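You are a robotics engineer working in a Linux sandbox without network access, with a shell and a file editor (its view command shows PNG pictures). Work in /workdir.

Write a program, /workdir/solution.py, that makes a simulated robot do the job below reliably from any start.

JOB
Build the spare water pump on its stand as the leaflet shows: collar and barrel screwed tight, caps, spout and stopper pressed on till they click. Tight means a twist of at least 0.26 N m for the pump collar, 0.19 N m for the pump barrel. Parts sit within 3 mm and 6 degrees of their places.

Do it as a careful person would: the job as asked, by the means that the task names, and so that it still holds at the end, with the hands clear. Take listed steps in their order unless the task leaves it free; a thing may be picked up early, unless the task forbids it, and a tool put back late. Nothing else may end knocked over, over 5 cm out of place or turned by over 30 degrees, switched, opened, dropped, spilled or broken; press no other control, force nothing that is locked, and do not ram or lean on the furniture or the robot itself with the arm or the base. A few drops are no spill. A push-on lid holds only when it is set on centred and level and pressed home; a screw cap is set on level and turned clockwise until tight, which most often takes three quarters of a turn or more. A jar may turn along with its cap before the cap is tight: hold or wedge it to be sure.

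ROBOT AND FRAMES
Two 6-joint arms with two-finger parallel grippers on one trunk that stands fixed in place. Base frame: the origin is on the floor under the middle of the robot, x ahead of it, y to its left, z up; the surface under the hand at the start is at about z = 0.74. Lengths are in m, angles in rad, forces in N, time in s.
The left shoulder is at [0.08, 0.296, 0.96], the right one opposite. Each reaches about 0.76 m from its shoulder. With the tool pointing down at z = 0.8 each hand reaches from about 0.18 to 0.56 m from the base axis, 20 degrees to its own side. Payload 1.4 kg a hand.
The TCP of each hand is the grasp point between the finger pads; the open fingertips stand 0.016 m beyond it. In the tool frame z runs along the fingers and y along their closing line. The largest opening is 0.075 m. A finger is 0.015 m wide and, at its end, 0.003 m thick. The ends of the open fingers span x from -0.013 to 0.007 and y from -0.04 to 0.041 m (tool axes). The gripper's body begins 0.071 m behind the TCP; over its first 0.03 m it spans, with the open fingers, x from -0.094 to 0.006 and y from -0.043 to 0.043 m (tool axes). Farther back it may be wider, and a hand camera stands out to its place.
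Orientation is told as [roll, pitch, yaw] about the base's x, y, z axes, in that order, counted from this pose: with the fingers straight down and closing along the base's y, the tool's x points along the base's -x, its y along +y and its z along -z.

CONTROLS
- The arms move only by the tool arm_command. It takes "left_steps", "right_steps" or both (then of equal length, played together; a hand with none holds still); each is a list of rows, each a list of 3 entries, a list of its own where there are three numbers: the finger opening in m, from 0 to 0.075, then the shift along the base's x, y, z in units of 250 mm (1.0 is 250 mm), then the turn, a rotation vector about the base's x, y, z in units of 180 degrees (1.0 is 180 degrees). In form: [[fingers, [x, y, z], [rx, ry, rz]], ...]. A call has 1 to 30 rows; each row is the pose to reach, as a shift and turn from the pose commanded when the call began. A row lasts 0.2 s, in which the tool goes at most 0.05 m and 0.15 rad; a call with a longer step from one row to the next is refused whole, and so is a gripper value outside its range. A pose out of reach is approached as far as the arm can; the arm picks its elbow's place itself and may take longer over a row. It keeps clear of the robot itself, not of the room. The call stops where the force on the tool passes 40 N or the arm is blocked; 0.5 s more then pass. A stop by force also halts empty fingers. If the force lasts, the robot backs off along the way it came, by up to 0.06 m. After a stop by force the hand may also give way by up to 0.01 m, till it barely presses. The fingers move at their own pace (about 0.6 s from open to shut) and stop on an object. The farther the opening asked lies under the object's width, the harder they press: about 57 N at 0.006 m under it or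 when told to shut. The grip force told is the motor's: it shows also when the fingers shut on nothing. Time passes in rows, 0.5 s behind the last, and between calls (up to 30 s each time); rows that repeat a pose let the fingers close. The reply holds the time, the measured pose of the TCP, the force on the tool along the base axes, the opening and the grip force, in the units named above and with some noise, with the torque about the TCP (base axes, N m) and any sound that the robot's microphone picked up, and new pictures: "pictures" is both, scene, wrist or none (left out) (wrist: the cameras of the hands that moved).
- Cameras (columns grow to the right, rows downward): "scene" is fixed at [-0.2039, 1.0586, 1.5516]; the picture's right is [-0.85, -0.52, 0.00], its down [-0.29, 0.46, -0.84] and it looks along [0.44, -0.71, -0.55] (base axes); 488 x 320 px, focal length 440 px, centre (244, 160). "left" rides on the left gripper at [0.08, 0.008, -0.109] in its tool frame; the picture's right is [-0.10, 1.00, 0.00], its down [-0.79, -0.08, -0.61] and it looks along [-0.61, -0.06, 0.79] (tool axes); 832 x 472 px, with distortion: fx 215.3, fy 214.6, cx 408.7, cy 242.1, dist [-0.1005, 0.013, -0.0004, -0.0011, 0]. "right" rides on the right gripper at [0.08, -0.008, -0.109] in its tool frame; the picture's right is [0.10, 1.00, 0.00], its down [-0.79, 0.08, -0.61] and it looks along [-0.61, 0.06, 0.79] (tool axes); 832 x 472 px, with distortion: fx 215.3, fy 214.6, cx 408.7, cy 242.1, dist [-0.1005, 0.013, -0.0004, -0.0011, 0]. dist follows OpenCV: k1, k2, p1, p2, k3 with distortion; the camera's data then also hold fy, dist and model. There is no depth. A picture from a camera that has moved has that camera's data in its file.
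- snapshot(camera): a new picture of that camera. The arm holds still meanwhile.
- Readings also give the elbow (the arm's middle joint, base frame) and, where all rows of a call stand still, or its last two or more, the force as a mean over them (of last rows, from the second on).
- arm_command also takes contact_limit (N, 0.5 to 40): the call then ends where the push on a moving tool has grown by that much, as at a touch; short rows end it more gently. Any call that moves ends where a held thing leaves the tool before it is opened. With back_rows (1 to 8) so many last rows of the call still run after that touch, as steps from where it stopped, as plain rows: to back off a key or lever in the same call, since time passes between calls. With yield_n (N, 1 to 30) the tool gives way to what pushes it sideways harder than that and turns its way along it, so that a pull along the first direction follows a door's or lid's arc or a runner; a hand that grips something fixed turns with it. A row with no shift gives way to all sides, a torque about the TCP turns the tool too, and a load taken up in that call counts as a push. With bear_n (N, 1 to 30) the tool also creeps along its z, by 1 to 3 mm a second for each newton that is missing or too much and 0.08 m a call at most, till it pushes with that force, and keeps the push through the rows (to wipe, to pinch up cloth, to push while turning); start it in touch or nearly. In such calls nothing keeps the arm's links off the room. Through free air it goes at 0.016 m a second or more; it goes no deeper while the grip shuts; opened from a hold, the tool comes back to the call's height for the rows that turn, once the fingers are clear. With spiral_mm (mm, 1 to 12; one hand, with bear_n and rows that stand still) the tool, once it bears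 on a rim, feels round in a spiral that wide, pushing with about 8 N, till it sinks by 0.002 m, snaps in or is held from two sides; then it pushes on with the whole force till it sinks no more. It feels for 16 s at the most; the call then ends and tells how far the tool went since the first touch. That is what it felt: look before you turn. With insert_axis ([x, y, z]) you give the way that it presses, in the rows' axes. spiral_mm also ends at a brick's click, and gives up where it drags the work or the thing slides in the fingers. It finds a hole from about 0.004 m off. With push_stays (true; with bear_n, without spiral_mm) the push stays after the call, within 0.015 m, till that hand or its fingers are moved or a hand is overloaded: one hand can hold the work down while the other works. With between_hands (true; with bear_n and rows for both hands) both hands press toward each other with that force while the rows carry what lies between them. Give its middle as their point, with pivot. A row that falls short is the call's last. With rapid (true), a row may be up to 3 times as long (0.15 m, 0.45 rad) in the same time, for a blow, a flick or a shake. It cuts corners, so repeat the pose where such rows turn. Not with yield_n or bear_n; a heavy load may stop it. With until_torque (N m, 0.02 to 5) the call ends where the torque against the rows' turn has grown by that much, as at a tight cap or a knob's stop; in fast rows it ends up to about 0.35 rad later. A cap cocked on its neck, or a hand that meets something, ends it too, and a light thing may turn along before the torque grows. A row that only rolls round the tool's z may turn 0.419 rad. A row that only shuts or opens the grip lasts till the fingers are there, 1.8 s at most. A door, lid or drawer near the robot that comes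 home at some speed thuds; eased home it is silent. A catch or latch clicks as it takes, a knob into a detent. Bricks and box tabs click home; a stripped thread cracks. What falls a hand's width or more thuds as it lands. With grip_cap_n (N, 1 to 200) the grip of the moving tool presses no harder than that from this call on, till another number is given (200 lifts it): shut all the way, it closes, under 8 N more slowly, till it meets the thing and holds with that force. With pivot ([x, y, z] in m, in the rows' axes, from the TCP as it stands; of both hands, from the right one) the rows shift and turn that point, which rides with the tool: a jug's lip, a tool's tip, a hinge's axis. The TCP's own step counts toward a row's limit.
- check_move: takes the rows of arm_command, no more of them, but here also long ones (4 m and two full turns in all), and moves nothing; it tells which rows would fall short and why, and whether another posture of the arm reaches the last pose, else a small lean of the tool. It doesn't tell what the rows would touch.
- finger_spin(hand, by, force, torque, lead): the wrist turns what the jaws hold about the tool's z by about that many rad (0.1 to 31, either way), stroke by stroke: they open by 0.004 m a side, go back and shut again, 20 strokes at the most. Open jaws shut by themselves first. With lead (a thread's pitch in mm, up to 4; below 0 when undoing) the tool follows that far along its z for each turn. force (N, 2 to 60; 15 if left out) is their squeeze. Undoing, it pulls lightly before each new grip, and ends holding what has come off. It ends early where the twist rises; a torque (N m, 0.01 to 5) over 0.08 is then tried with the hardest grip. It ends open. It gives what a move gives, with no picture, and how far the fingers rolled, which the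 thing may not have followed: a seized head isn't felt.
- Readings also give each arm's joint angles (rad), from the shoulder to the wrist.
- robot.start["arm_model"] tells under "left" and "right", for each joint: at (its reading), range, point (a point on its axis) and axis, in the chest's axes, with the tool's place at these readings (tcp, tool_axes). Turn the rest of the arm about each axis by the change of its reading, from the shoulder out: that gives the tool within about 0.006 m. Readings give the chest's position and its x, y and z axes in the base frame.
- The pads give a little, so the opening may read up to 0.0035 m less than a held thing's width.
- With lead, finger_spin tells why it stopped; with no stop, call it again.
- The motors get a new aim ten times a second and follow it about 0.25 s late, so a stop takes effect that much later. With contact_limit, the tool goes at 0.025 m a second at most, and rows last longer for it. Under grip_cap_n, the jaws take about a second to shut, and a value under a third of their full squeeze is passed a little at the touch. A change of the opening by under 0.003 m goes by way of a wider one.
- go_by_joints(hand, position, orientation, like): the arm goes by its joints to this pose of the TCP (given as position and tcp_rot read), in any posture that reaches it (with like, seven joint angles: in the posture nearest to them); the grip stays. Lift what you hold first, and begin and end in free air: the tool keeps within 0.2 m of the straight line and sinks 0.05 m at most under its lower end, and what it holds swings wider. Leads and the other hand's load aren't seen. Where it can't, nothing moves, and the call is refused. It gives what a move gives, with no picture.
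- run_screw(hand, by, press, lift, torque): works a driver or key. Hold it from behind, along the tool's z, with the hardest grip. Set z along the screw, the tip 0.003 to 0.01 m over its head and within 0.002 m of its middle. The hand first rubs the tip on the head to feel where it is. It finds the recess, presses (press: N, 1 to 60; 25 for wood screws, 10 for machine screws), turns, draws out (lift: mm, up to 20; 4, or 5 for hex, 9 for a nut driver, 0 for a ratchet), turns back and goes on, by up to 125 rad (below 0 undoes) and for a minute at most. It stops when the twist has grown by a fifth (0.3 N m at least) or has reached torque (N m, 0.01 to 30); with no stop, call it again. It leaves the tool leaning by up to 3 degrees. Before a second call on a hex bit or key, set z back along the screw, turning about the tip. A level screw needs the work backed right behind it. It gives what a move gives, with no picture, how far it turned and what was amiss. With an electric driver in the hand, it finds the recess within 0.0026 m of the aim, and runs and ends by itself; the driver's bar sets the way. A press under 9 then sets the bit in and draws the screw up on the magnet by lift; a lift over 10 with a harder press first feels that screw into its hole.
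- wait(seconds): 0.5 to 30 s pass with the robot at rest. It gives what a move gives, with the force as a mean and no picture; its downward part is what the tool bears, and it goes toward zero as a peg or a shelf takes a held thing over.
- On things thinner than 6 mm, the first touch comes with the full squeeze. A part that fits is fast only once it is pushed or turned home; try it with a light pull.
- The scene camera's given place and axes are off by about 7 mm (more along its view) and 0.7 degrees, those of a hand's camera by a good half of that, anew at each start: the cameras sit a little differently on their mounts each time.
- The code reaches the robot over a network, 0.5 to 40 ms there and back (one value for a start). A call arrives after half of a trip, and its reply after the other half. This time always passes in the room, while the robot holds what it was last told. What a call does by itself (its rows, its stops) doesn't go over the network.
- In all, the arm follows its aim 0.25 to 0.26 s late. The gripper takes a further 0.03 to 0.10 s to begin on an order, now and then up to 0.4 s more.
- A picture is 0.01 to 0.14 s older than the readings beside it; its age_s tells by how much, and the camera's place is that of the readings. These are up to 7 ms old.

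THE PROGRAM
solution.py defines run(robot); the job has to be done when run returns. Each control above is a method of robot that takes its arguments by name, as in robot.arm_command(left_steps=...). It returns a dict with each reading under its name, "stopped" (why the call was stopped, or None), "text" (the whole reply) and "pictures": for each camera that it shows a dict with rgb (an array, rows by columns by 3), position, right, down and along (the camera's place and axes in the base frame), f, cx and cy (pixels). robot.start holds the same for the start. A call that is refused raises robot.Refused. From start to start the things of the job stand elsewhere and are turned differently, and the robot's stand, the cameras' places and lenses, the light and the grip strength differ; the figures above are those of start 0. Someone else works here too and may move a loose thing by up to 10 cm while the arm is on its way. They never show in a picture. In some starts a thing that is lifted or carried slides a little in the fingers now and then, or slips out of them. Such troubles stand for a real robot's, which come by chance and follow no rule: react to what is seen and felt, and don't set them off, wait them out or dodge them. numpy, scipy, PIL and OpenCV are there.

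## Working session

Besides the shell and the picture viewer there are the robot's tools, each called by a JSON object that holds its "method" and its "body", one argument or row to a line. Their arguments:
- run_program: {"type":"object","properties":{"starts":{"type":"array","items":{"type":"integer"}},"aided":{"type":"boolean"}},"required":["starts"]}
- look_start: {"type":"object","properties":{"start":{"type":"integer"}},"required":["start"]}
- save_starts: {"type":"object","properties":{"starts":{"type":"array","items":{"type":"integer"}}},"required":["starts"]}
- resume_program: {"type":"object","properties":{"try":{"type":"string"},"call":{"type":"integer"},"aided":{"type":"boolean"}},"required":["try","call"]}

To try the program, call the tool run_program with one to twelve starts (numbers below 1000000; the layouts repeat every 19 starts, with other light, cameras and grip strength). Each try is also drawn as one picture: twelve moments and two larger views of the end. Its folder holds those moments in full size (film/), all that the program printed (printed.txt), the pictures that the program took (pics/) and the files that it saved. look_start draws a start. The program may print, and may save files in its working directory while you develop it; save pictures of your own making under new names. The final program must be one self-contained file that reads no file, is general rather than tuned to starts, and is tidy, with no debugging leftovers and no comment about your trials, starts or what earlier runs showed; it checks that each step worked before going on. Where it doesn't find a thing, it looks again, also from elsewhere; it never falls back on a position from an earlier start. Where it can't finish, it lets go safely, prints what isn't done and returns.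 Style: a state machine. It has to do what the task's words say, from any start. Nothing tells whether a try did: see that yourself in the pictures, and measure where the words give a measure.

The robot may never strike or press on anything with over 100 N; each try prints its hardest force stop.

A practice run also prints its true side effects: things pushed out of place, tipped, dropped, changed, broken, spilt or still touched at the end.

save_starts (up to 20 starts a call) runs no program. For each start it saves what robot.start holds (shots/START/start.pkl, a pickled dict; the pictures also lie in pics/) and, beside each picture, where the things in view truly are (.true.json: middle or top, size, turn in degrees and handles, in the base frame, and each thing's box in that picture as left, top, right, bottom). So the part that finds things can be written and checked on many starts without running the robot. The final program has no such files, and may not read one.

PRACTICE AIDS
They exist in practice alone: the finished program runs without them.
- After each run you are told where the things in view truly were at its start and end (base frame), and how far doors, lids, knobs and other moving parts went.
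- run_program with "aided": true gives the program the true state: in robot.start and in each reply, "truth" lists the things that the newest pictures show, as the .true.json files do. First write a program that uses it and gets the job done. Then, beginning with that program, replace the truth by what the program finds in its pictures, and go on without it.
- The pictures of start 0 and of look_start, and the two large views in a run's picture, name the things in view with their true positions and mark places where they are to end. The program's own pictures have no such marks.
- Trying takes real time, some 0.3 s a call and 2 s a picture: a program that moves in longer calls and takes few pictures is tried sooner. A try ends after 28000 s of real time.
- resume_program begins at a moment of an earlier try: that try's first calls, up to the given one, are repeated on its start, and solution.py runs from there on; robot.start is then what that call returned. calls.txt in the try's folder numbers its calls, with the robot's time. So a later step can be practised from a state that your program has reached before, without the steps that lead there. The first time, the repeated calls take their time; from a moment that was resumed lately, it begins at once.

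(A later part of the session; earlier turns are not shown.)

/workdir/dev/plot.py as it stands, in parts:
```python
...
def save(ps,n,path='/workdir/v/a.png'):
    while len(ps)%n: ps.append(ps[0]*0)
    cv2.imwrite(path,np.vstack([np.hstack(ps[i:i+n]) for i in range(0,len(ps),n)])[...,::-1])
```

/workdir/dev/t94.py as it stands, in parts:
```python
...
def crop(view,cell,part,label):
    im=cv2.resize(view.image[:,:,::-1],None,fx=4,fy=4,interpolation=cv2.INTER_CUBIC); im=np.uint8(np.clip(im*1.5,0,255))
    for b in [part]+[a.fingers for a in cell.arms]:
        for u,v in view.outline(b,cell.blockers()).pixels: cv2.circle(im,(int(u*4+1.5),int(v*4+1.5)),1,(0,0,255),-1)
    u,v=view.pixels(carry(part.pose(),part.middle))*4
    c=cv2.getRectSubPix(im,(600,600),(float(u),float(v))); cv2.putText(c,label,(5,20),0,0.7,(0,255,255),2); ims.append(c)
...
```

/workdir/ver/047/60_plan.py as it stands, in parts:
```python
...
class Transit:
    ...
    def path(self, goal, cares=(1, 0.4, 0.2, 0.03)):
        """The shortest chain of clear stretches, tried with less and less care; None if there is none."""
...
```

{"method": "run_program", "body": {
  "starts": [136,148,149,150,151,152,153,154,155,156,157]
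}}

```text
start 136: the program ran to its end; ended at 1332 s after 531 calls; force stops 0; side effects: none; picture: runs/047_start136/film.png
truly, at the start (base frame, m): pump stand middle [0.481, 0.025, 0.794], turned -94.0 degrees; neck seal middle [0.303, 0.198, 0.754], turned -80.0 degrees; dip tube middle [0.438, 0.403, 0.791], turned -40.0 degrees; valve pin middle [0.391, -0.097, 0.758], turned 81.0 degrees; coil spring middle [0.312, 0.306, 0.766], turned -105.0 degrees; pump bellows middle [0.312, -0.168, 0.769], turned 143.0 degrees; pump plunger middle [0.458, -0.258, 0.769], turned 71.0 degrees; pump collar middle [0.442, 0.21, 0.766], turned 103.0 degrees; valve cap middle [0.657, 0.254, 0.751], turned -120.0 degrees; pump barrel middle [0.539, -0.4, 0.772], turned 119.0 degrees; push cap middle [0.39, -0.187, 0.758], turned -174.0 degrees; pump spout middle [0.354, -0.24, 0.784], turned -90.0 degrees; vent stopper middle [0.301, -0.399, 0.761], turned 38.0 degrees; pump board middle [0.388, 0.0, 0.759], turned -90.0 degrees; white lead middle [0.494, -0.59, 0.743]; white plug middle [0.585, -0.554, 0.747], turned -90.0 degrees
truly, at the end (base frame, m): pump stand middle [0.367, 0.009, 0.794], turned -87.0 degrees; pump plunger middle [0.367, 0.01, 0.899], turned 121.0 degrees; pump collar middle [0.367, 0.008, 0.843], turned 20.0 degrees; pump barrel middle [0.367, 0.009, 0.871], turned -143.0 degrees; push cap middle [0.367, 0.01, 0.918], turned -168.0 degrees; pump spout middle [0.393, -0.06, 0.879], turned 21.0 degrees; vent stopper middle [0.354, 0.045, 0.863], turned 175.0 degrees; white lead middle [0.494, -0.59, 0.743]; white plug middle [0.585, -0.554, 0.747], turned -90.0 degrees; white plug middle [0.585, -0.626, 0.747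], turned -90.0 degrees
Setback: the stand has stuck on its way.
The seal is in place.
The collar is in place.
The tube is in place.
The pin is in place.
The valve cap is in place.
The spring is in place.
The bellows is in place.
The plunger is in place.
The barrel is in place.
The push cap is in place.
The spout is in place.
The stopper is in place.
The pump is built.

start 148: the program ran to its end; ended at 1459 s after 595 calls; force stops 0; side effects: none; picture: runs/047_start148/film.png
truly, at the start (base frame, m): pump stand middle [0.504, 0.119, 0.794], turned -174.0 degrees; neck seal middle [0.574, 0.365, 0.754], turned -175.0 degrees; dip tube middle [0.377, 0.538, 0.791], turned -106.0 degrees; valve pin middle [0.333, -0.012, 0.758], turned 158.0 degrees; coil spring middle [0.407, 0.342, 0.766], turned -52.0 degrees; pump bellows middle [0.366, 0.131, 0.769], turned 43.0 degrees; pump plunger middle [0.378, -0.151, 0.769], turned 99.0 degrees; pump collar middle [0.676, 0.497, 0.757], turned -59.0 degrees; valve cap middle [0.347, 0.456, 0.76], turned -8.0 degrees; pump barrel middle [0.476, -0.208, 0.774], turned 61.0 degrees; push cap middle [0.513, 0.237, 0.758], turned 146.0 degrees; pump spout middle [0.404, -0.09, 0.784], turned -90.0 degrees; vent stopper middle [0.319, -0.179, 0.761], turned 146.0 degrees; pump board middle [0.438, 0.15, 0.759], turned -90.0 degrees
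truly, at the end (base frame, m): pump stand middle [0.413, 0.085, 0.794], turned -167.0 degrees; pump plunger middle [0.413, 0.085, 0.899], turned 117.0 degrees; pump collar middle [0.413, 0.087, 0.843], turned -176.0 degrees; pump barrel middle [0.413, 0.085, 0.871], turned 95.0 degrees; push cap middle [0.413, 0.085, 0.918], turned 120.0 degrees; pump spout middle [0.408, 0.16, 0.879], turned -176.0 degrees; vent stopper middle [0.415, 0.047, 0.863], turned 164.0 degrees; white lead middle [0.544, -0.44, 0.743]; white plug middle [0.635, -0.476, 0.747], turned -90.0 degrees; white plug middle [0.635, -0.404, 0.747], turned -90.0 degrees; pump board middle [0.438, 0.15, 0.759], turned -90.0 degrees
Setback: the stand has stuck on its way.
The seal was not at its place; found it again.
Setback: the seal has moved.
The seal was not at its place; found it again.
Setback: the seal has moved.
The seal is in place.
The collar is in place.
The tube is in place.
The pin is in place.
The valve cap is in place.
The spring is in place.
The bellows is in place.
The plunger is in place.
The barrel is in place.
The push cap has slid in the fingers.
The push cap is in place.
The spout is in place.
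The stopper is in place.
The pump is built.

start 149: the program ran to its end; ended at 1284 s after 524 calls; force stops 0; side effects: none; picture: runs/047_start149/film.png
truly, at the start (base frame, m): pump stand middle [0.369, -0.027, 0.794], turned 38.0 degrees; neck seal middle [0.318, 0.221, 0.754], turned -134.0 degrees; dip tube middle [0.339, 0.294, 0.791], turned -90.0 degrees; valve pin middle [0.531, 0.062, 0.758], turned -173.0 degrees; coil spring middle [0.403, 0.318, 0.766], turned -17.0 degrees; pump bellows middle [0.503, 0.194, 0.769], turned 80.0 degrees; pump plunger middle [0.549, -0.113, 0.769], turned -114.0 degrees; pump collar middle [0.531, 0.34, 0.766], turned 7.0 degrees; valve cap middle [0.328, 0.352, 0.76], turned 137.0 degrees; pump barrel middle [0.514, -0.352, 0.771], turned -95.0 degrees; push cap middle [0.367, 0.129, 0.758], turned 143.0 degrees; pump spout middle [0.405, -0.171, 0.784], turned -89.0 degrees; vent stopper middle [0.362, -0.334, 0.761], turned 126.0 degrees; pump board middle [0.435, 0.069, 0.759], turned -89.0 degrees
truly, at the end (base frame, m): pump stand middle [0.369, -0.027, 0.794], turned 37.0 degrees; pump plunger middle [0.368, -0.027, 0.899], turned -89.0 degrees; pump collar middle [0.367, -0.026, 0.843], turned -121.0 degrees; pump barrel middle [0.369, -0.027, 0.871], turned -22.0 degrees; push cap middle [0.368, -0.027, 0.918], turned 125.0 degrees; pump spout middle [0.305, 0.011, 0.879], turned -120.0 degrees; vent stopper middle [0.401, -0.047, 0.863], turned 107.0 degrees; white lead middle [0.544, -0.54, 0.743]; white plug middle [0.635, -0.504, 0.747], turned -90.0 degrees; white plug middle [0.635, -0.576, 0.747], turned -90.0 degrees
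The seal is in place.
The collar is in place.
The tube is in place.
The pin is in place.
The valve cap is in place.
The spring is in place.
The bellows is in place.
The plunger is in place.
The barrel is in place.
The push cap is in place.
The spout is in place.
The stopper is in place.
The pump is built.

start 150: the program ran to its end; ended at 1388 s after 563 calls; force stops 0; side effects: none; picture: runs/047_start150/film.png
truly, at the start (base frame, m): pump stand middle [0.481, 0.004, 0.794], turned -102.0 degrees; neck seal middle [0.434, 0.439, 0.754], turned -152.0 degrees; dip tube middle [0.391, 0.175, 0.791], turned 117.0 degrees; valve pin middle [0.301, 0.383, 0.758], turned 106.0 degrees; coil spring middle [0.301, 0.09, 0.766], turned 50.0 degrees; pump bellows middle [0.278, -0.047, 0.769], turned 119.0 degrees; pump plunger middle [0.46, -0.351, 0.769], turned -106.0 degrees; pump collar middle [0.504, 0.276, 0.766], turned -24.0 degrees; valve cap middle [0.411, 0.372, 0.76], turned -62.0 degrees; pump barrel middle [0.545, -0.354, 0.77], turned 65.0 degrees; push cap middle [0.255, -0.215, 0.758], turned 8.0 degrees; pump spout middle [0.35, -0.19, 0.784], turned -91.0 degrees; vent stopper middle [0.26, -0.171, 0.761], turned 96.0 degrees; pump board middle [0.388, 0.05, 0.759], turned -91.0 degrees; white lead middle [0.494, -0.54, 0.743]; white plug middle [0.585, -0.504, 0.747], turned -90.0 degrees
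truly, at the end (base frame, m): pump stand middle [0.369, -0.074, 0.794], turned -103.0 degrees; pump plunger middle [0.369, -0.074, 0.899], turned -63.0 degrees; pump collar middle [0.368, -0.073, 0.843], turned -124.0 degrees; pump barrel middle [0.369, -0.074, 0.871], turned 123.0 degrees; push cap middle [0.369, -0.074, 0.918], turned -40.0 degrees; pump spout middle [0.307, -0.033, 0.879], turned -124.0 degrees; vent stopper middle [0.401, -0.096, 0.863], turned 124.0 degrees; white lead middle [0.494, -0.54, 0.743]; white plug middle [0.585, -0.504, 0.747], turned -90.0 degrees; white plug middle [0.585, -0.576, 0.747], turned -90.0 degrees
The seal is in place.
The collar was not at its place; found it again.
Setback: the collar has moved.
The collar was not at its place; found it again.
Setback: the collar has moved.
The collar is in place.
The tube is in place.
The pin is in place.
The valve cap is in place.
The spring is in place.
The bellows is in place.
The plunger is in place.
The barrel is in place.
The push cap is in place.
The spout is in place.
The stopper is in place.
The pump is built.

start 151: the program ran to its end; ended at 1311 s after 520 calls; force stops 0; side effects: none; picture: runs/047_start151/film.png
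truly, at the start (base frame, m): pump stand middle [0.381, 0.039, 0.794], turned -89.0 degrees; neck seal middle [0.29, 0.301, 0.754], turned -123.0 degrees; dip tube middle [0.323, 0.417, 0.791], turned 83.0 degrees; valve pin middle [0.263, 0.235, 0.758], turned -168.0 degrees; coil spring middle [0.253, 0.119, 0.766], turned -57.0 degrees; pump bellows middle [0.51, -0.396, 0.76], turned -143.0 degrees; pump plunger middle [0.343, -0.295, 0.769], turned -98.0 degrees; pump collar middle [0.439, 0.32, 0.766], turned 149.0 degrees; valve cap middle [0.368, -0.078, 0.76], turned 36.0 degrees; pump barrel middle [0.519, -0.232, 0.77], turned -31.0 degrees; push cap middle [0.232, 0.021, 0.758], turned 98.0 degrees; pump spout middle [0.3, -0.202, 0.784], turned -89.0 degrees; vent stopper middle [0.267, -0.297, 0.761], turned -24.0 degrees; pump board middle [0.331, 0.038, 0.759], turned -89.0 degrees; white lead middle [0.444, -0.54, 0.743]; white plug middle [0.535, -0.504, 0.747], turned -90.0 degrees
truly, at the end (base frame, m): pump stand middle [0.378, 0.037, 0.794], turned -91.0 degrees; pump plunger middle [0.378, 0.037, 0.899], turned -64.0 degrees; pump collar middle [0.377, 0.036, 0.843], turned -23.0 degrees; pump barrel middle [0.378, 0.037, 0.871], turned -24.0 degrees; push cap middle [0.378, 0.037, 0.918], turned -139.0 degrees; pump spout middle [0.349, -0.031, 0.879], turned -23.0 degrees; vent stopper middle [0.393, 0.072, 0.863], turned -65.0 degrees; white lead middle [0.444, -0.54, 0.743]; white plug middle [0.535, -0.504, 0.747], turned -90.0 degrees; white plug middle [0.535, -0.576, 0.747], turned -90.0 degrees; red plug middle [0.54, -0.694, 0.747], turned -90.0 degrees
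The seal is in place.
The collar is in place.
The tube is in place.
The pin is in place.
The valve cap is in place.
The spring is in place.
The bellows is in place.
The plunger is in place.
The barrel is in place.
The push cap is in place.
The spout is in place.
The stopper is in place.
The pump is built.

start 152: the program ran to its end; ended at 1497 s after 591 calls; force stops 0; side effects: none; picture: runs/047_start152/film.png
truly, at the start (base frame, m): pump stand middle [0.428, 0.158, 0.794], turned -179.0 degrees; neck seal middle [0.293, 0.393, 0.754], turned 64.0 degrees; dip tube middle [0.223, 0.268, 0.791], turned 111.0 degrees; valve pin middle [0.248, 0.33, 0.758], turned 155.0 degrees; coil spring middle [0.269, 0.205, 0.766], turned -142.0 degrees; pump bellows middle [0.275, 0.085, 0.769], turned -76.0 degrees; pump plunger middle [0.336, 0.032, 0.769], turned 179.0 degrees; pump collar middle [0.475, 0.396, 0.766], turned -108.0 degrees; valve cap middle [0.292, 0.143, 0.76], turned 155.0 degrees; pump barrel middle [0.403, -0.029, 0.774], turned -94.0 degrees; push cap middle [0.324, -0.077, 0.758], turned -34.0 degrees; pump spout middle [0.308, -0.141, 0.784], turned -90.0 degrees; vent stopper middle [0.217, 0.069, 0.761], turned 55.0 degrees; pump board middle [0.342, 0.099, 0.759], turned -90.0 degrees; pump leaflet middle [0.665, 0.138, 0.873], turned -90.0 degrees
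truly, at the end (base frame, m): pump stand middle [0.428, 0.157, 0.794], turned -179.0 degrees; pump collar middle [0.427, 0.156, 0.843], turned -38.0 degrees; pump barrel middle [0.428, 0.157, 0.871], turned -85.0 degrees; push cap middle [0.427, 0.158, 0.918], turned 33.0 degrees; pump spout middle [0.382, 0.098, 0.879], turned -37.0 degrees; vent stopper middle [0.451, 0.187, 0.863], turned 168.0 degrees; white lead middle [0.444, -0.49, 0.743]; white plug middle [0.535, -0.454, 0.747], turned -90.0 degrees; white plug middle [0.535, -0.526, 0.747], turned -90.0 degrees; red plug middle [0.54, -0.644, 0.747], turned -90.0 degrees
The seal is in place.
The collar is in place.
The tube is in place.
The pin was not at its place; found it again.
Setback: the pin has moved.
The pin was not at its place; found it again.
Setback: the pin has moved.
Setback: the pin doesn't go in.
Setback: the fingers didn't close on the pin.
The pin is in place.
The valve cap is in place.
The spring is in place.
The bellows is in place.
The plunger is in place.
The barrel is in place.
The push cap is in place.
The spout is in place.
The stopper is in place.
The pump is built.

start 153: the program ran to its end; ended at 1402 s after 532 calls; force stops 0; side effects: none; picture: runs/047_start153/film.png
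truly, at the start (base frame, m): pump stand middle [0.273, 0.069, 0.794], turned 52.0 degrees; neck seal middle [0.314, 0.395, 0.754], turned -171.0 degrees; dip tube middle [0.489, 0.387, 0.791], turned -13.0 degrees; valve pin middle [0.297, 0.543, 0.758], turned 151.0 degrees; coil spring middle [0.468, 0.479, 0.766], turned 134.0 degrees; pump bellows middle [0.434, -0.022, 0.769], turned -66.0 degrees; pump plunger middle [0.276, -0.217, 0.769], turned -157.0 degrees; pump collar middle [0.37, 0.293, 0.766], turned 76.0 degrees; valve cap middle [0.205, 0.454, 0.76], turned -86.0 degrees; pump barrel middle [0.392, -0.226, 0.774], turned -141.0 degrees; push cap middle [0.27, 0.249, 0.758], turned 155.0 degrees; pump spout middle [0.304, -0.082, 0.784], turned -90.0 degrees; vent stopper middle [0.213, -0.118, 0.761], turned 66.0 degrees; pump board middle [0.338, 0.158, 0.759], turned -90.0 degrees; pump leaflet middle [0.665, 0.129, 0.873], turned -93.0 degrees; white lead middle [0.444, -0.44, 0.743]
truly, at the end (base frame, m): pump stand middle [0.273, 0.069, 0.794], turned 52.0 degrees; pump plunger middle [0.273, 0.069, 0.899], turned -178.0 degrees; pump collar middle [0.272, 0.067, 0.843], turned -45.0 degrees; pump barrel middle [0.273, 0.069, 0.871], turned -95.0 degrees; push cap middle [0.273, 0.069, 0.918], turned -175.0 degrees; pump spout middle [0.221, 0.016, 0.879], turned -45.0 degrees; vent stopper middle [0.3, 0.096, 0.863], turned 112.0 degrees; white lead middle [0.444, -0.44, 0.743]; white plug middle [0.535, -0.476, 0.747], turned -90.0 degrees; white plug middle [0.535, -0.404, 0.747], turned -90.0 degrees; pump board middle [0.338, 0.158, 0.759], turned -90.0 degrees; red plug middle [0.54, -0.594, 0.747], turned -90.0 degrees
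The seal is in place.
The collar is in place.
The tube is in place.
The pin is in place.
The valve cap is in place.
The spring is in place.
The bellows is in place.
The plunger is in place.
The barrel is in place.
The push cap is in place.
The spout is in place.
The stopper is in place.
The pump is built.

start 154: the program ran to its end; ended at 1330 s after 523 calls; force stops 0; side effects: none; picture: runs/047_start154/film.png
truly, at the start (base frame, m): pump stand middle [0.348, 0.017, 0.794], turned -21.0 degrees; neck seal middle [0.195, -0.007, 0.754], turned -174.0 degrees; dip tube middle [0.405, 0.309, 0.791], turned 26.0 degrees; valve pin middle [0.329, 0.41, 0.758], turned -82.0 degrees; coil spring middle [0.236, 0.422, 0.766], turned -148.0 degrees; pump bellows middle [0.621, -0.131, 0.76], turned 168.0 degrees; pump plunger middle [0.398, -0.166, 0.769], turned 46.0 degrees; pump collar middle [0.232, 0.16, 0.766], turned -103.0 degrees; valve cap middle [0.365, 0.24, 0.76], turned -122.0 degrees; pump barrel middle [0.23, -0.279, 0.774], turned -158.0 degrees; push cap middle [0.252, 0.24, 0.758], turned 5.0 degrees; pump spout middle [0.292, -0.155, 0.784], turned -91.0 degrees; vent stopper middle [0.471, -0.252, 0.761], turned 60.0 degrees; pump board middle [0.33, 0.084, 0.759], turned -91.0 degrees; white lead middle [0.444, -0.49, 0.743]; white plug middle [0.535, -0.454, 0.747], turned -90.0 degrees
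truly, at the end (base frame, m): pump stand middle [0.348, 0.016, 0.794], turned -22.0 degrees; pump plunger middle [0.347, 0.016, 0.899], turned 74.0 degrees; pump collar middle [0.348, 0.015, 0.843], turned 29.0 degrees; pump barrel middle [0.348, 0.016, 0.871], turned 127.0 degrees; push cap middle [0.347, 0.016, 0.918], turned 51.0 degrees; pump spout middle [0.384, -0.049, 0.879], turned 30.0 degrees; vent stopper middle [0.329, 0.049, 0.863], turned 63.0 degrees; white lead middle [0.444, -0.49, 0.743]; white plug middle [0.535, -0.454, 0.747], turned -90.0 degrees; white plug middle [0.535, -0.526, 0.747], turned -90.0 degrees; red plug middle [0.54, -0.644, 0.747], turned -90.0 degrees; loudspeaker middle [0.663, -0.45, 0.816], turned -90.0 degrees
The seal is in place.
The collar is in place.
The tube is in place.
The pin is in place.
The valve cap is in place.
The spring is in place.
The bellows is in place.
The plunger is in place.
The barrel is in place.
The push cap is in place.
The spout is in place.
The stopper is in place.
The pump is built.

start 155: the program ran to its end; ended at 1367 s after 548 calls; force stops 0; side effects: none; picture: runs/047_start155/film.png
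truly, at the start (base frame, m): pump stand middle [0.481, 0.025, 0.794], turned -94.0 degrees; neck seal middle [0.303, 0.198, 0.754], turned -80.0 degrees; dip tube middle [0.438, 0.403, 0.791], turned -40.0 degrees; valve pin middle [0.391, -0.097, 0.758], turned 81.0 degrees; coil spring middle [0.312, 0.306, 0.766], turned -105.0 degrees; pump bellows middle [0.312, -0.168, 0.769], turned 143.0 degrees; pump plunger middle [0.458, -0.258, 0.769], turned 71.0 degrees; pump collar middle [0.442, 0.21, 0.766], turned 103.0 degrees; valve cap middle [0.657, 0.254, 0.751], turned -120.0 degrees; pump barrel middle [0.539, -0.401, 0.772], turned 119.0 degrees; push cap middle [0.39, -0.187, 0.758], turned -174.0 degrees; pump spout middle [0.353, -0.24, 0.784], turned -90.0 degrees; vent stopper middle [0.301, -0.399, 0.761], turned 38.0 degrees; pump board middle [0.388, 0.0, 0.759], turned -90.0 degrees; white lead middle [0.494, -0.59, 0.743]; white plug middle [0.585, -0.554, 0.747], turned -90.0 degrees
truly, at the end (base frame, m): pump stand middle [0.349, 0.003, 0.794], turned -88.0 degrees; pump plunger middle [0.35, 0.004, 0.899], turned 120.0 degrees; pump collar middle [0.348, 0.003, 0.843], turned -99.0 degrees; pump barrel middle [0.349, 0.003, 0.871], turned -128.0 degrees; push cap middle [0.35, 0.004, 0.918], turned -169.0 degrees; pump spout middle [0.276, 0.015, 0.879], turned -99.0 degrees; vent stopper middle [0.387, -0.003, 0.863], turned 43.0 degrees; white lead middle [0.494, -0.59, 0.743]; white plug middle [0.585, -0.554, 0.747], turned -90.0 degrees; white plug middle [0.585, -0.626, 0.747], turned -90.0 degrees
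Setback: the stand has stuck on its way.
The seal is in place.
The collar is in place.
The tube is in place.
The pin is in place.
The valve cap is in place.
The spring is in place.
The bellows is in place.
The plunger is in place.
The barrel was not at its place; found it again.
Setback: the barrel has moved.
The barrel is in place.
The push cap is in place.
The spout is in place.
The stopper is in place.
The pump is built.

start 156: the program ran to its end; ended at 1337 s after 515 calls; force stops 0; side effects: none; picture: runs/047_start156/film.png
truly, at the start (base frame, m): pump stand middle [0.401, 0.003, 0.794], turned -134.0 degrees; neck seal middle [0.468, 0.351, 0.754], turned 167.0 degrees; dip tube middle [0.243, 0.243, 0.791], turned -157.0 degrees; valve pin middle [0.491, 0.217, 0.758], turned 84.0 degrees; coil spring middle [0.516, 0.264, 0.762], turned 122.0 degrees; pump bellows middle [0.339, -0.406, 0.769], turned 25.0 degrees; pump plunger middle [0.464, -0.423, 0.766], turned 65.0 degrees; pump collar middle [0.224, 0.061, 0.766], turned 88.0 degrees; valve cap middle [0.297, 0.361, 0.76], turned -43.0 degrees; pump barrel middle [0.366, -0.162, 0.774], turned -174.0 degrees; push cap middle [0.466, -0.257, 0.758], turned 54.0 degrees; pump spout middle [0.303, -0.24, 0.784], turned -90.0 degrees; vent stopper middle [0.198, -0.187, 0.761], turned -24.0 degrees; pump board middle [0.338, 0.0, 0.759], turned -90.0 degrees; pump leaflet middle [0.64, -0.097, 0.873], turned -87.0 degrees; white lead middle [0.444, -0.59, 0.743]
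truly, at the end (base frame, m): pump stand middle [0.346, 0.0, 0.794], turned -137.0 degrees; pump plunger middle [0.346, 0.0, 0.899], turned 143.0 degrees; pump collar middle [0.344, 0.0, 0.843], turned -114.0 degrees; pump barrel middle [0.346, 0.0, 0.871], turned -153.0 degrees; push cap middle [0.346, 0.0, 0.918], turned 105.0 degrees; pump spout middle [0.278, 0.03, 0.879], turned -114.0 degrees; vent stopper middle [0.381, -0.016, 0.863], turned -63.0 degrees; white lead middle [0.444, -0.59, 0.743]; white plug middle [0.535, -0.554, 0.747], turned -90.0 degrees; white plug middle [0.535, -0.626, 0.747], turned -90.0 degrees
Setback: the stand has stuck on its way.
The seal is in place.
The collar is in place.
The tube is in place.
The pin is in place.
The valve cap is in place.
The spring is in place.
The bellows is in place.
The plunger is in place.
The barrel is in place.
The push cap is in place.
The spout is in place.
The stopper is in place.
The pump is built.

start 157: the program ran to its end; ended at 1288 s after 513 calls; force stops 0; side effects: none; picture: runs/047_start157/film.png
truly, at the start (base frame, m): pump stand middle [0.426, 0.161, 0.794], turned -90.0 degrees; neck seal middle [0.51, 0.277, 0.754], turned -8.0 degrees; dip tube middle [0.256, 0.41, 0.791], turned 7.0 degrees; valve pin middle [0.395, 0.568, 0.758], turned -123.0 degrees; coil spring middle [0.318, 0.399, 0.766], turned -47.0 degrees; pump bellows middle [0.24, 0.132, 0.769], turned 135.0 degrees; pump plunger middle [0.287, 0.02, 0.769], turned -114.0 degrees; pump collar middle [0.417, 0.38, 0.766], turned -73.0 degrees; valve cap middle [0.501, 0.444, 0.76], turned 72.0 degrees; pump barrel middle [0.466, 0.036, 0.774], turned -24.0 degrees; push cap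 middle [0.312, 0.304, 0.758], turned -176.0 degrees; pump spout middle [0.34, -0.079, 0.784], turned -90.0 degrees; vent stopper middle [0.364, -0.204, 0.761], turned -43.0 degrees; pump board middle [0.376, 0.161, 0.759], turned -90.0 degrees; pump leaflet middle [0.695, 0.225, 0.873], turned -93.0 degrees
truly, at the end (base frame, m): pump stand middle [0.425, 0.16, 0.794], turned -91.0 degrees; pump plunger middle [0.425, 0.159, 0.899], turned -61.0 degrees; pump collar middle [0.425, 0.162, 0.843], turned -174.0 degrees; pump barrel middle [0.425, 0.16, 0.871], turned -17.0 degrees; push cap middle [0.425, 0.159, 0.918], turned -94.0 degrees; pump spout middle [0.418, 0.234, 0.879], turned -175.0 degrees; vent stopper middle [0.428, 0.122, 0.863], turned 10.0 degrees; white lead middle [0.494, -0.44, 0.743]; white plug middle [0.585, -0.476, 0.747], turned -90.0 degrees; white plug middle [0.585, -0.404, 0.747], turned -90.0 degrees; pump board middle [0.376, 0.161, 0.759], turned -90.0 degrees; red plug middle [0.59, -0.594, 0.747], turned -90.0 degrees
The seal is in place.
The collar is in place.
The tube is in place.
The pin is in place.
The valve cap is in place.
The spring is in place.
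The bellows is in place.
The plunger is in place.
The barrel is in place.
The push cap is in place.
The spout is in place.
The stopper is in place.
The pump is built.
```

```bash
cd /workdir; python - <<'EOF'
import glob,os
from PIL import Image,ImageDraw
W=Image.new('RGB',(4*400,3*400))
for i,r in enumerate([136]+list(range(148,158))):
    m=Image.open(f'/workdir/runs/047_start{r}/film.png').convert('RGB').crop((130,600,530,1000)); ImageDraw.Draw(m).text((3,3),str(r),fill='cyan'); W.paste(m,((i%4)*400,(i//4)*400))
W.save('/tmp/ends47.png')
EOF
cmp solution.py ver/047/solution.txt && cmp solution.py runs/047_start157/solution.py && echo same; grep -n "^import\|^from\|open(\|truth\|pickle\|\.save\|imwrite" solution.py; grep -n -i "trial\|start [0-9]\|earlier run\|debug\|todo:\|xxx" solution.py | head; head -20 solution.py; grep -n "print(" solution.py; ls runs/047_start152/pics/*.png | xargs -n1 basename | sed 's/.png//' | awk -F_ '$1>190 && $1<330' | tr '\n' ' '
```

```text
same
8:import copy
9:import functools
10:import heapq
11:import itertools
12:import os
13:import re
14:from collections import Counter, namedtuple
18:import cv2
19:import numpy as np
20:from scipy.spatial import ConvexHull, cKDTree
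2190:        if not self.todo:
"""Builds the spare water pump on its stand, step by step as the leaflet shows.

The parts are known by their shapes and colours. The hands' cameras find them on the bench, and each later picture
refines one joint estimate of all poses and of the errors of the soft arms. One hand carries a part while the other
watches from the side. The state machine is the class Job, at the end of the file.
"""

import copy
import functools
import heapq
import itertools
import os
import re
from collections import Counter, namedtuple

os.environ.setdefault("OPENBLAS_NUM_THREADS", "1")    # the matrices are too small to gain from threads

import cv2
import numpy as np
from scipy.spatial import ConvexHull, cKDTree
1496:            print("The stand has shifted.")
1506:                print(f"The {part.name} was not at its place" + ("; found it again." if part.known else "."))
1571:            print(f"The {part.name} has slid in the fingers.")
2146:                print(f"Setback: {trouble}.")
2370:        print(f"The {part.name} is in place.")
2396:                print(f"Setback: {trouble}.")
2397:        print("Not done: " + (", ".join(part.name for part in self.todo) or "clearing the hands") + ".")
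2402:        print("The pump is built.")
205_left 206_right 211_left 214_left 217_left 224_left 226_left 228_right 231_right 232_left 237_right 238_left 253_left 259_left 262_left 272_right 274_right 276_left 278_left 280_left 283_right 286_left 289_right 293_left 300_left 302_left 305_right 308_right 309_left 317_left 318_right 323_left 328_left 
```

View /tmp/ends47.png

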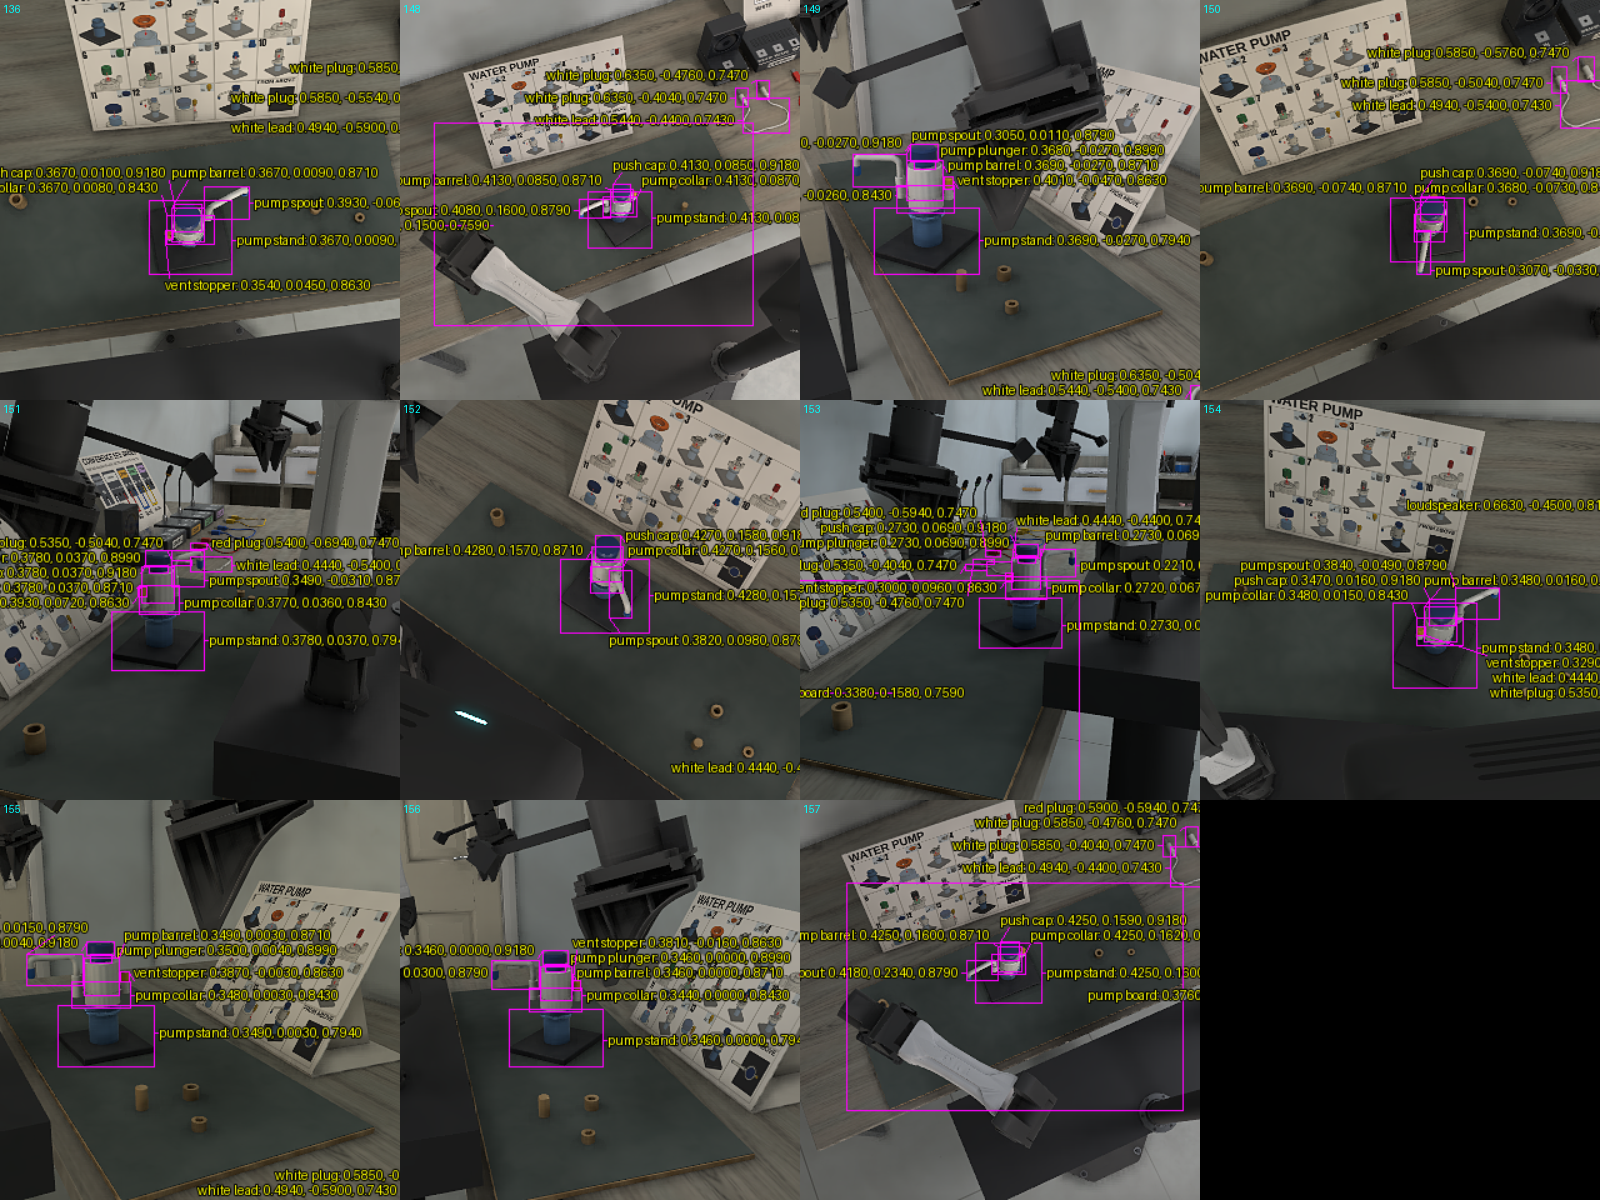

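```bash
cd /workdir; python - <<'EOF'
import glob,os
from PIL import Image,ImageDraw
f=[x for x in sorted(glob.glob('/workdir/runs/047_start152/pics/*.png')) if 211<=int(os.path.basename(x)[:3])<=318 and 'left' in x][:20]
W=Image.new('RGB',(5*300,4*260))
for i,x in enumerate(f):
    m=Image.open(x).convert('RGB').crop((290,50,530,258)).resize((300,260),Image.LANCZOS); ImageDraw.Draw(m).text((3,3),os.path.basename(x)[:-4],fill='yellow'); W.paste(m,((i%5)*300,(i//5)*260))
W.save('/tmp/p152.png')
EOF
```

```text
(no output)
```

View /tmp/p152.png

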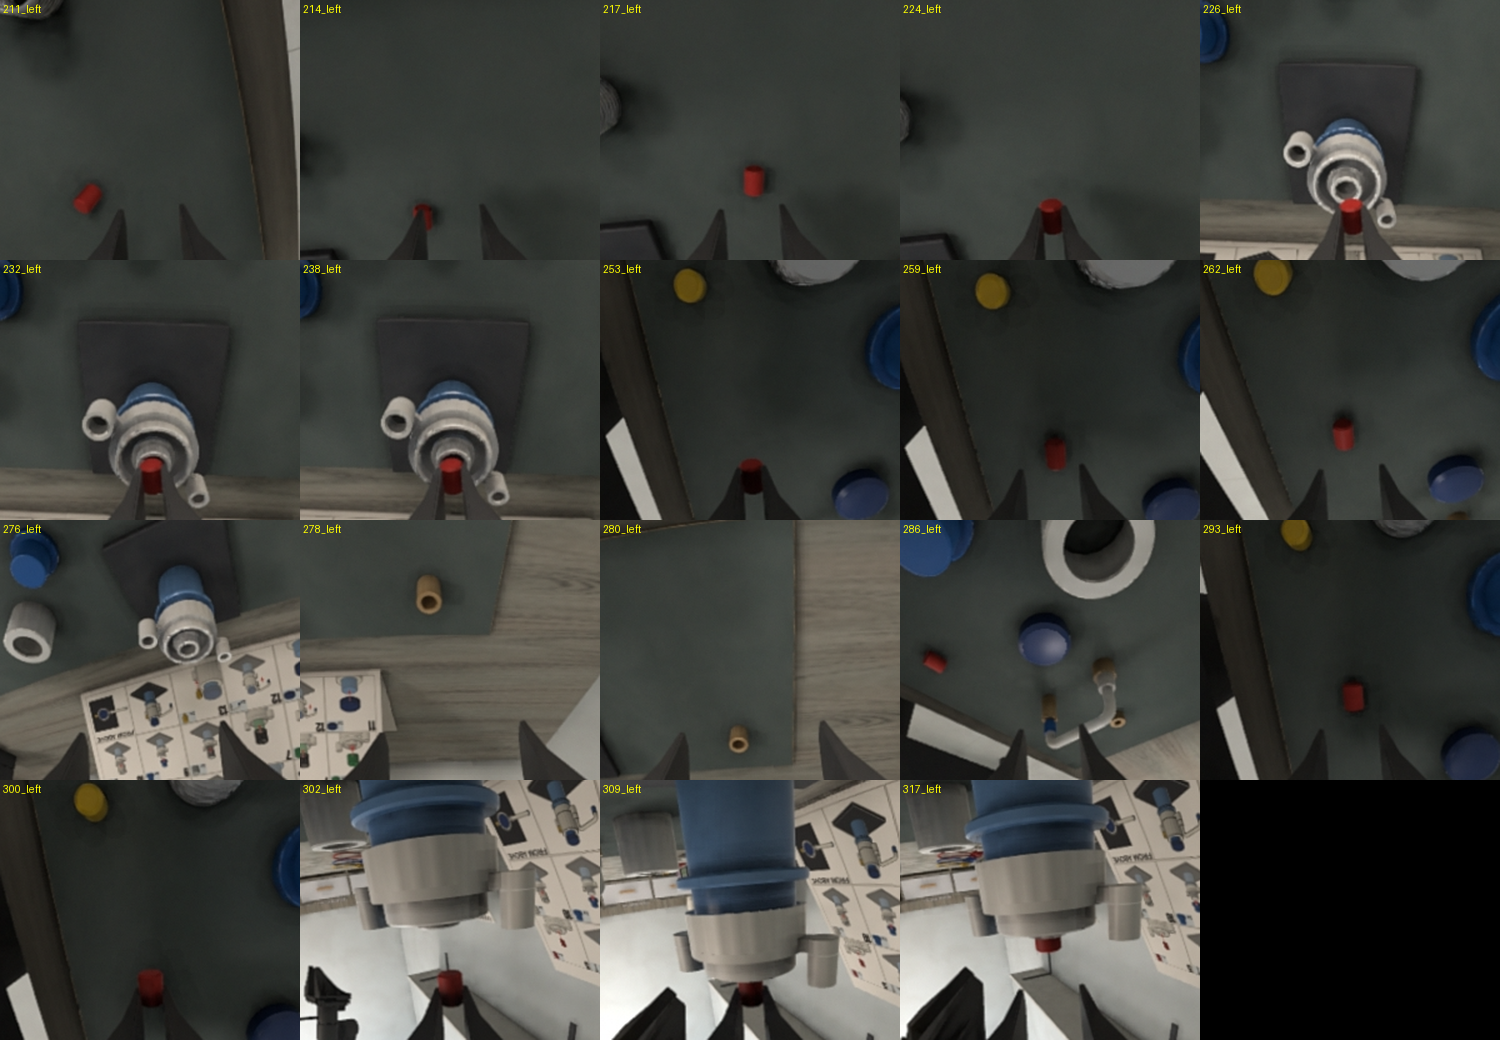

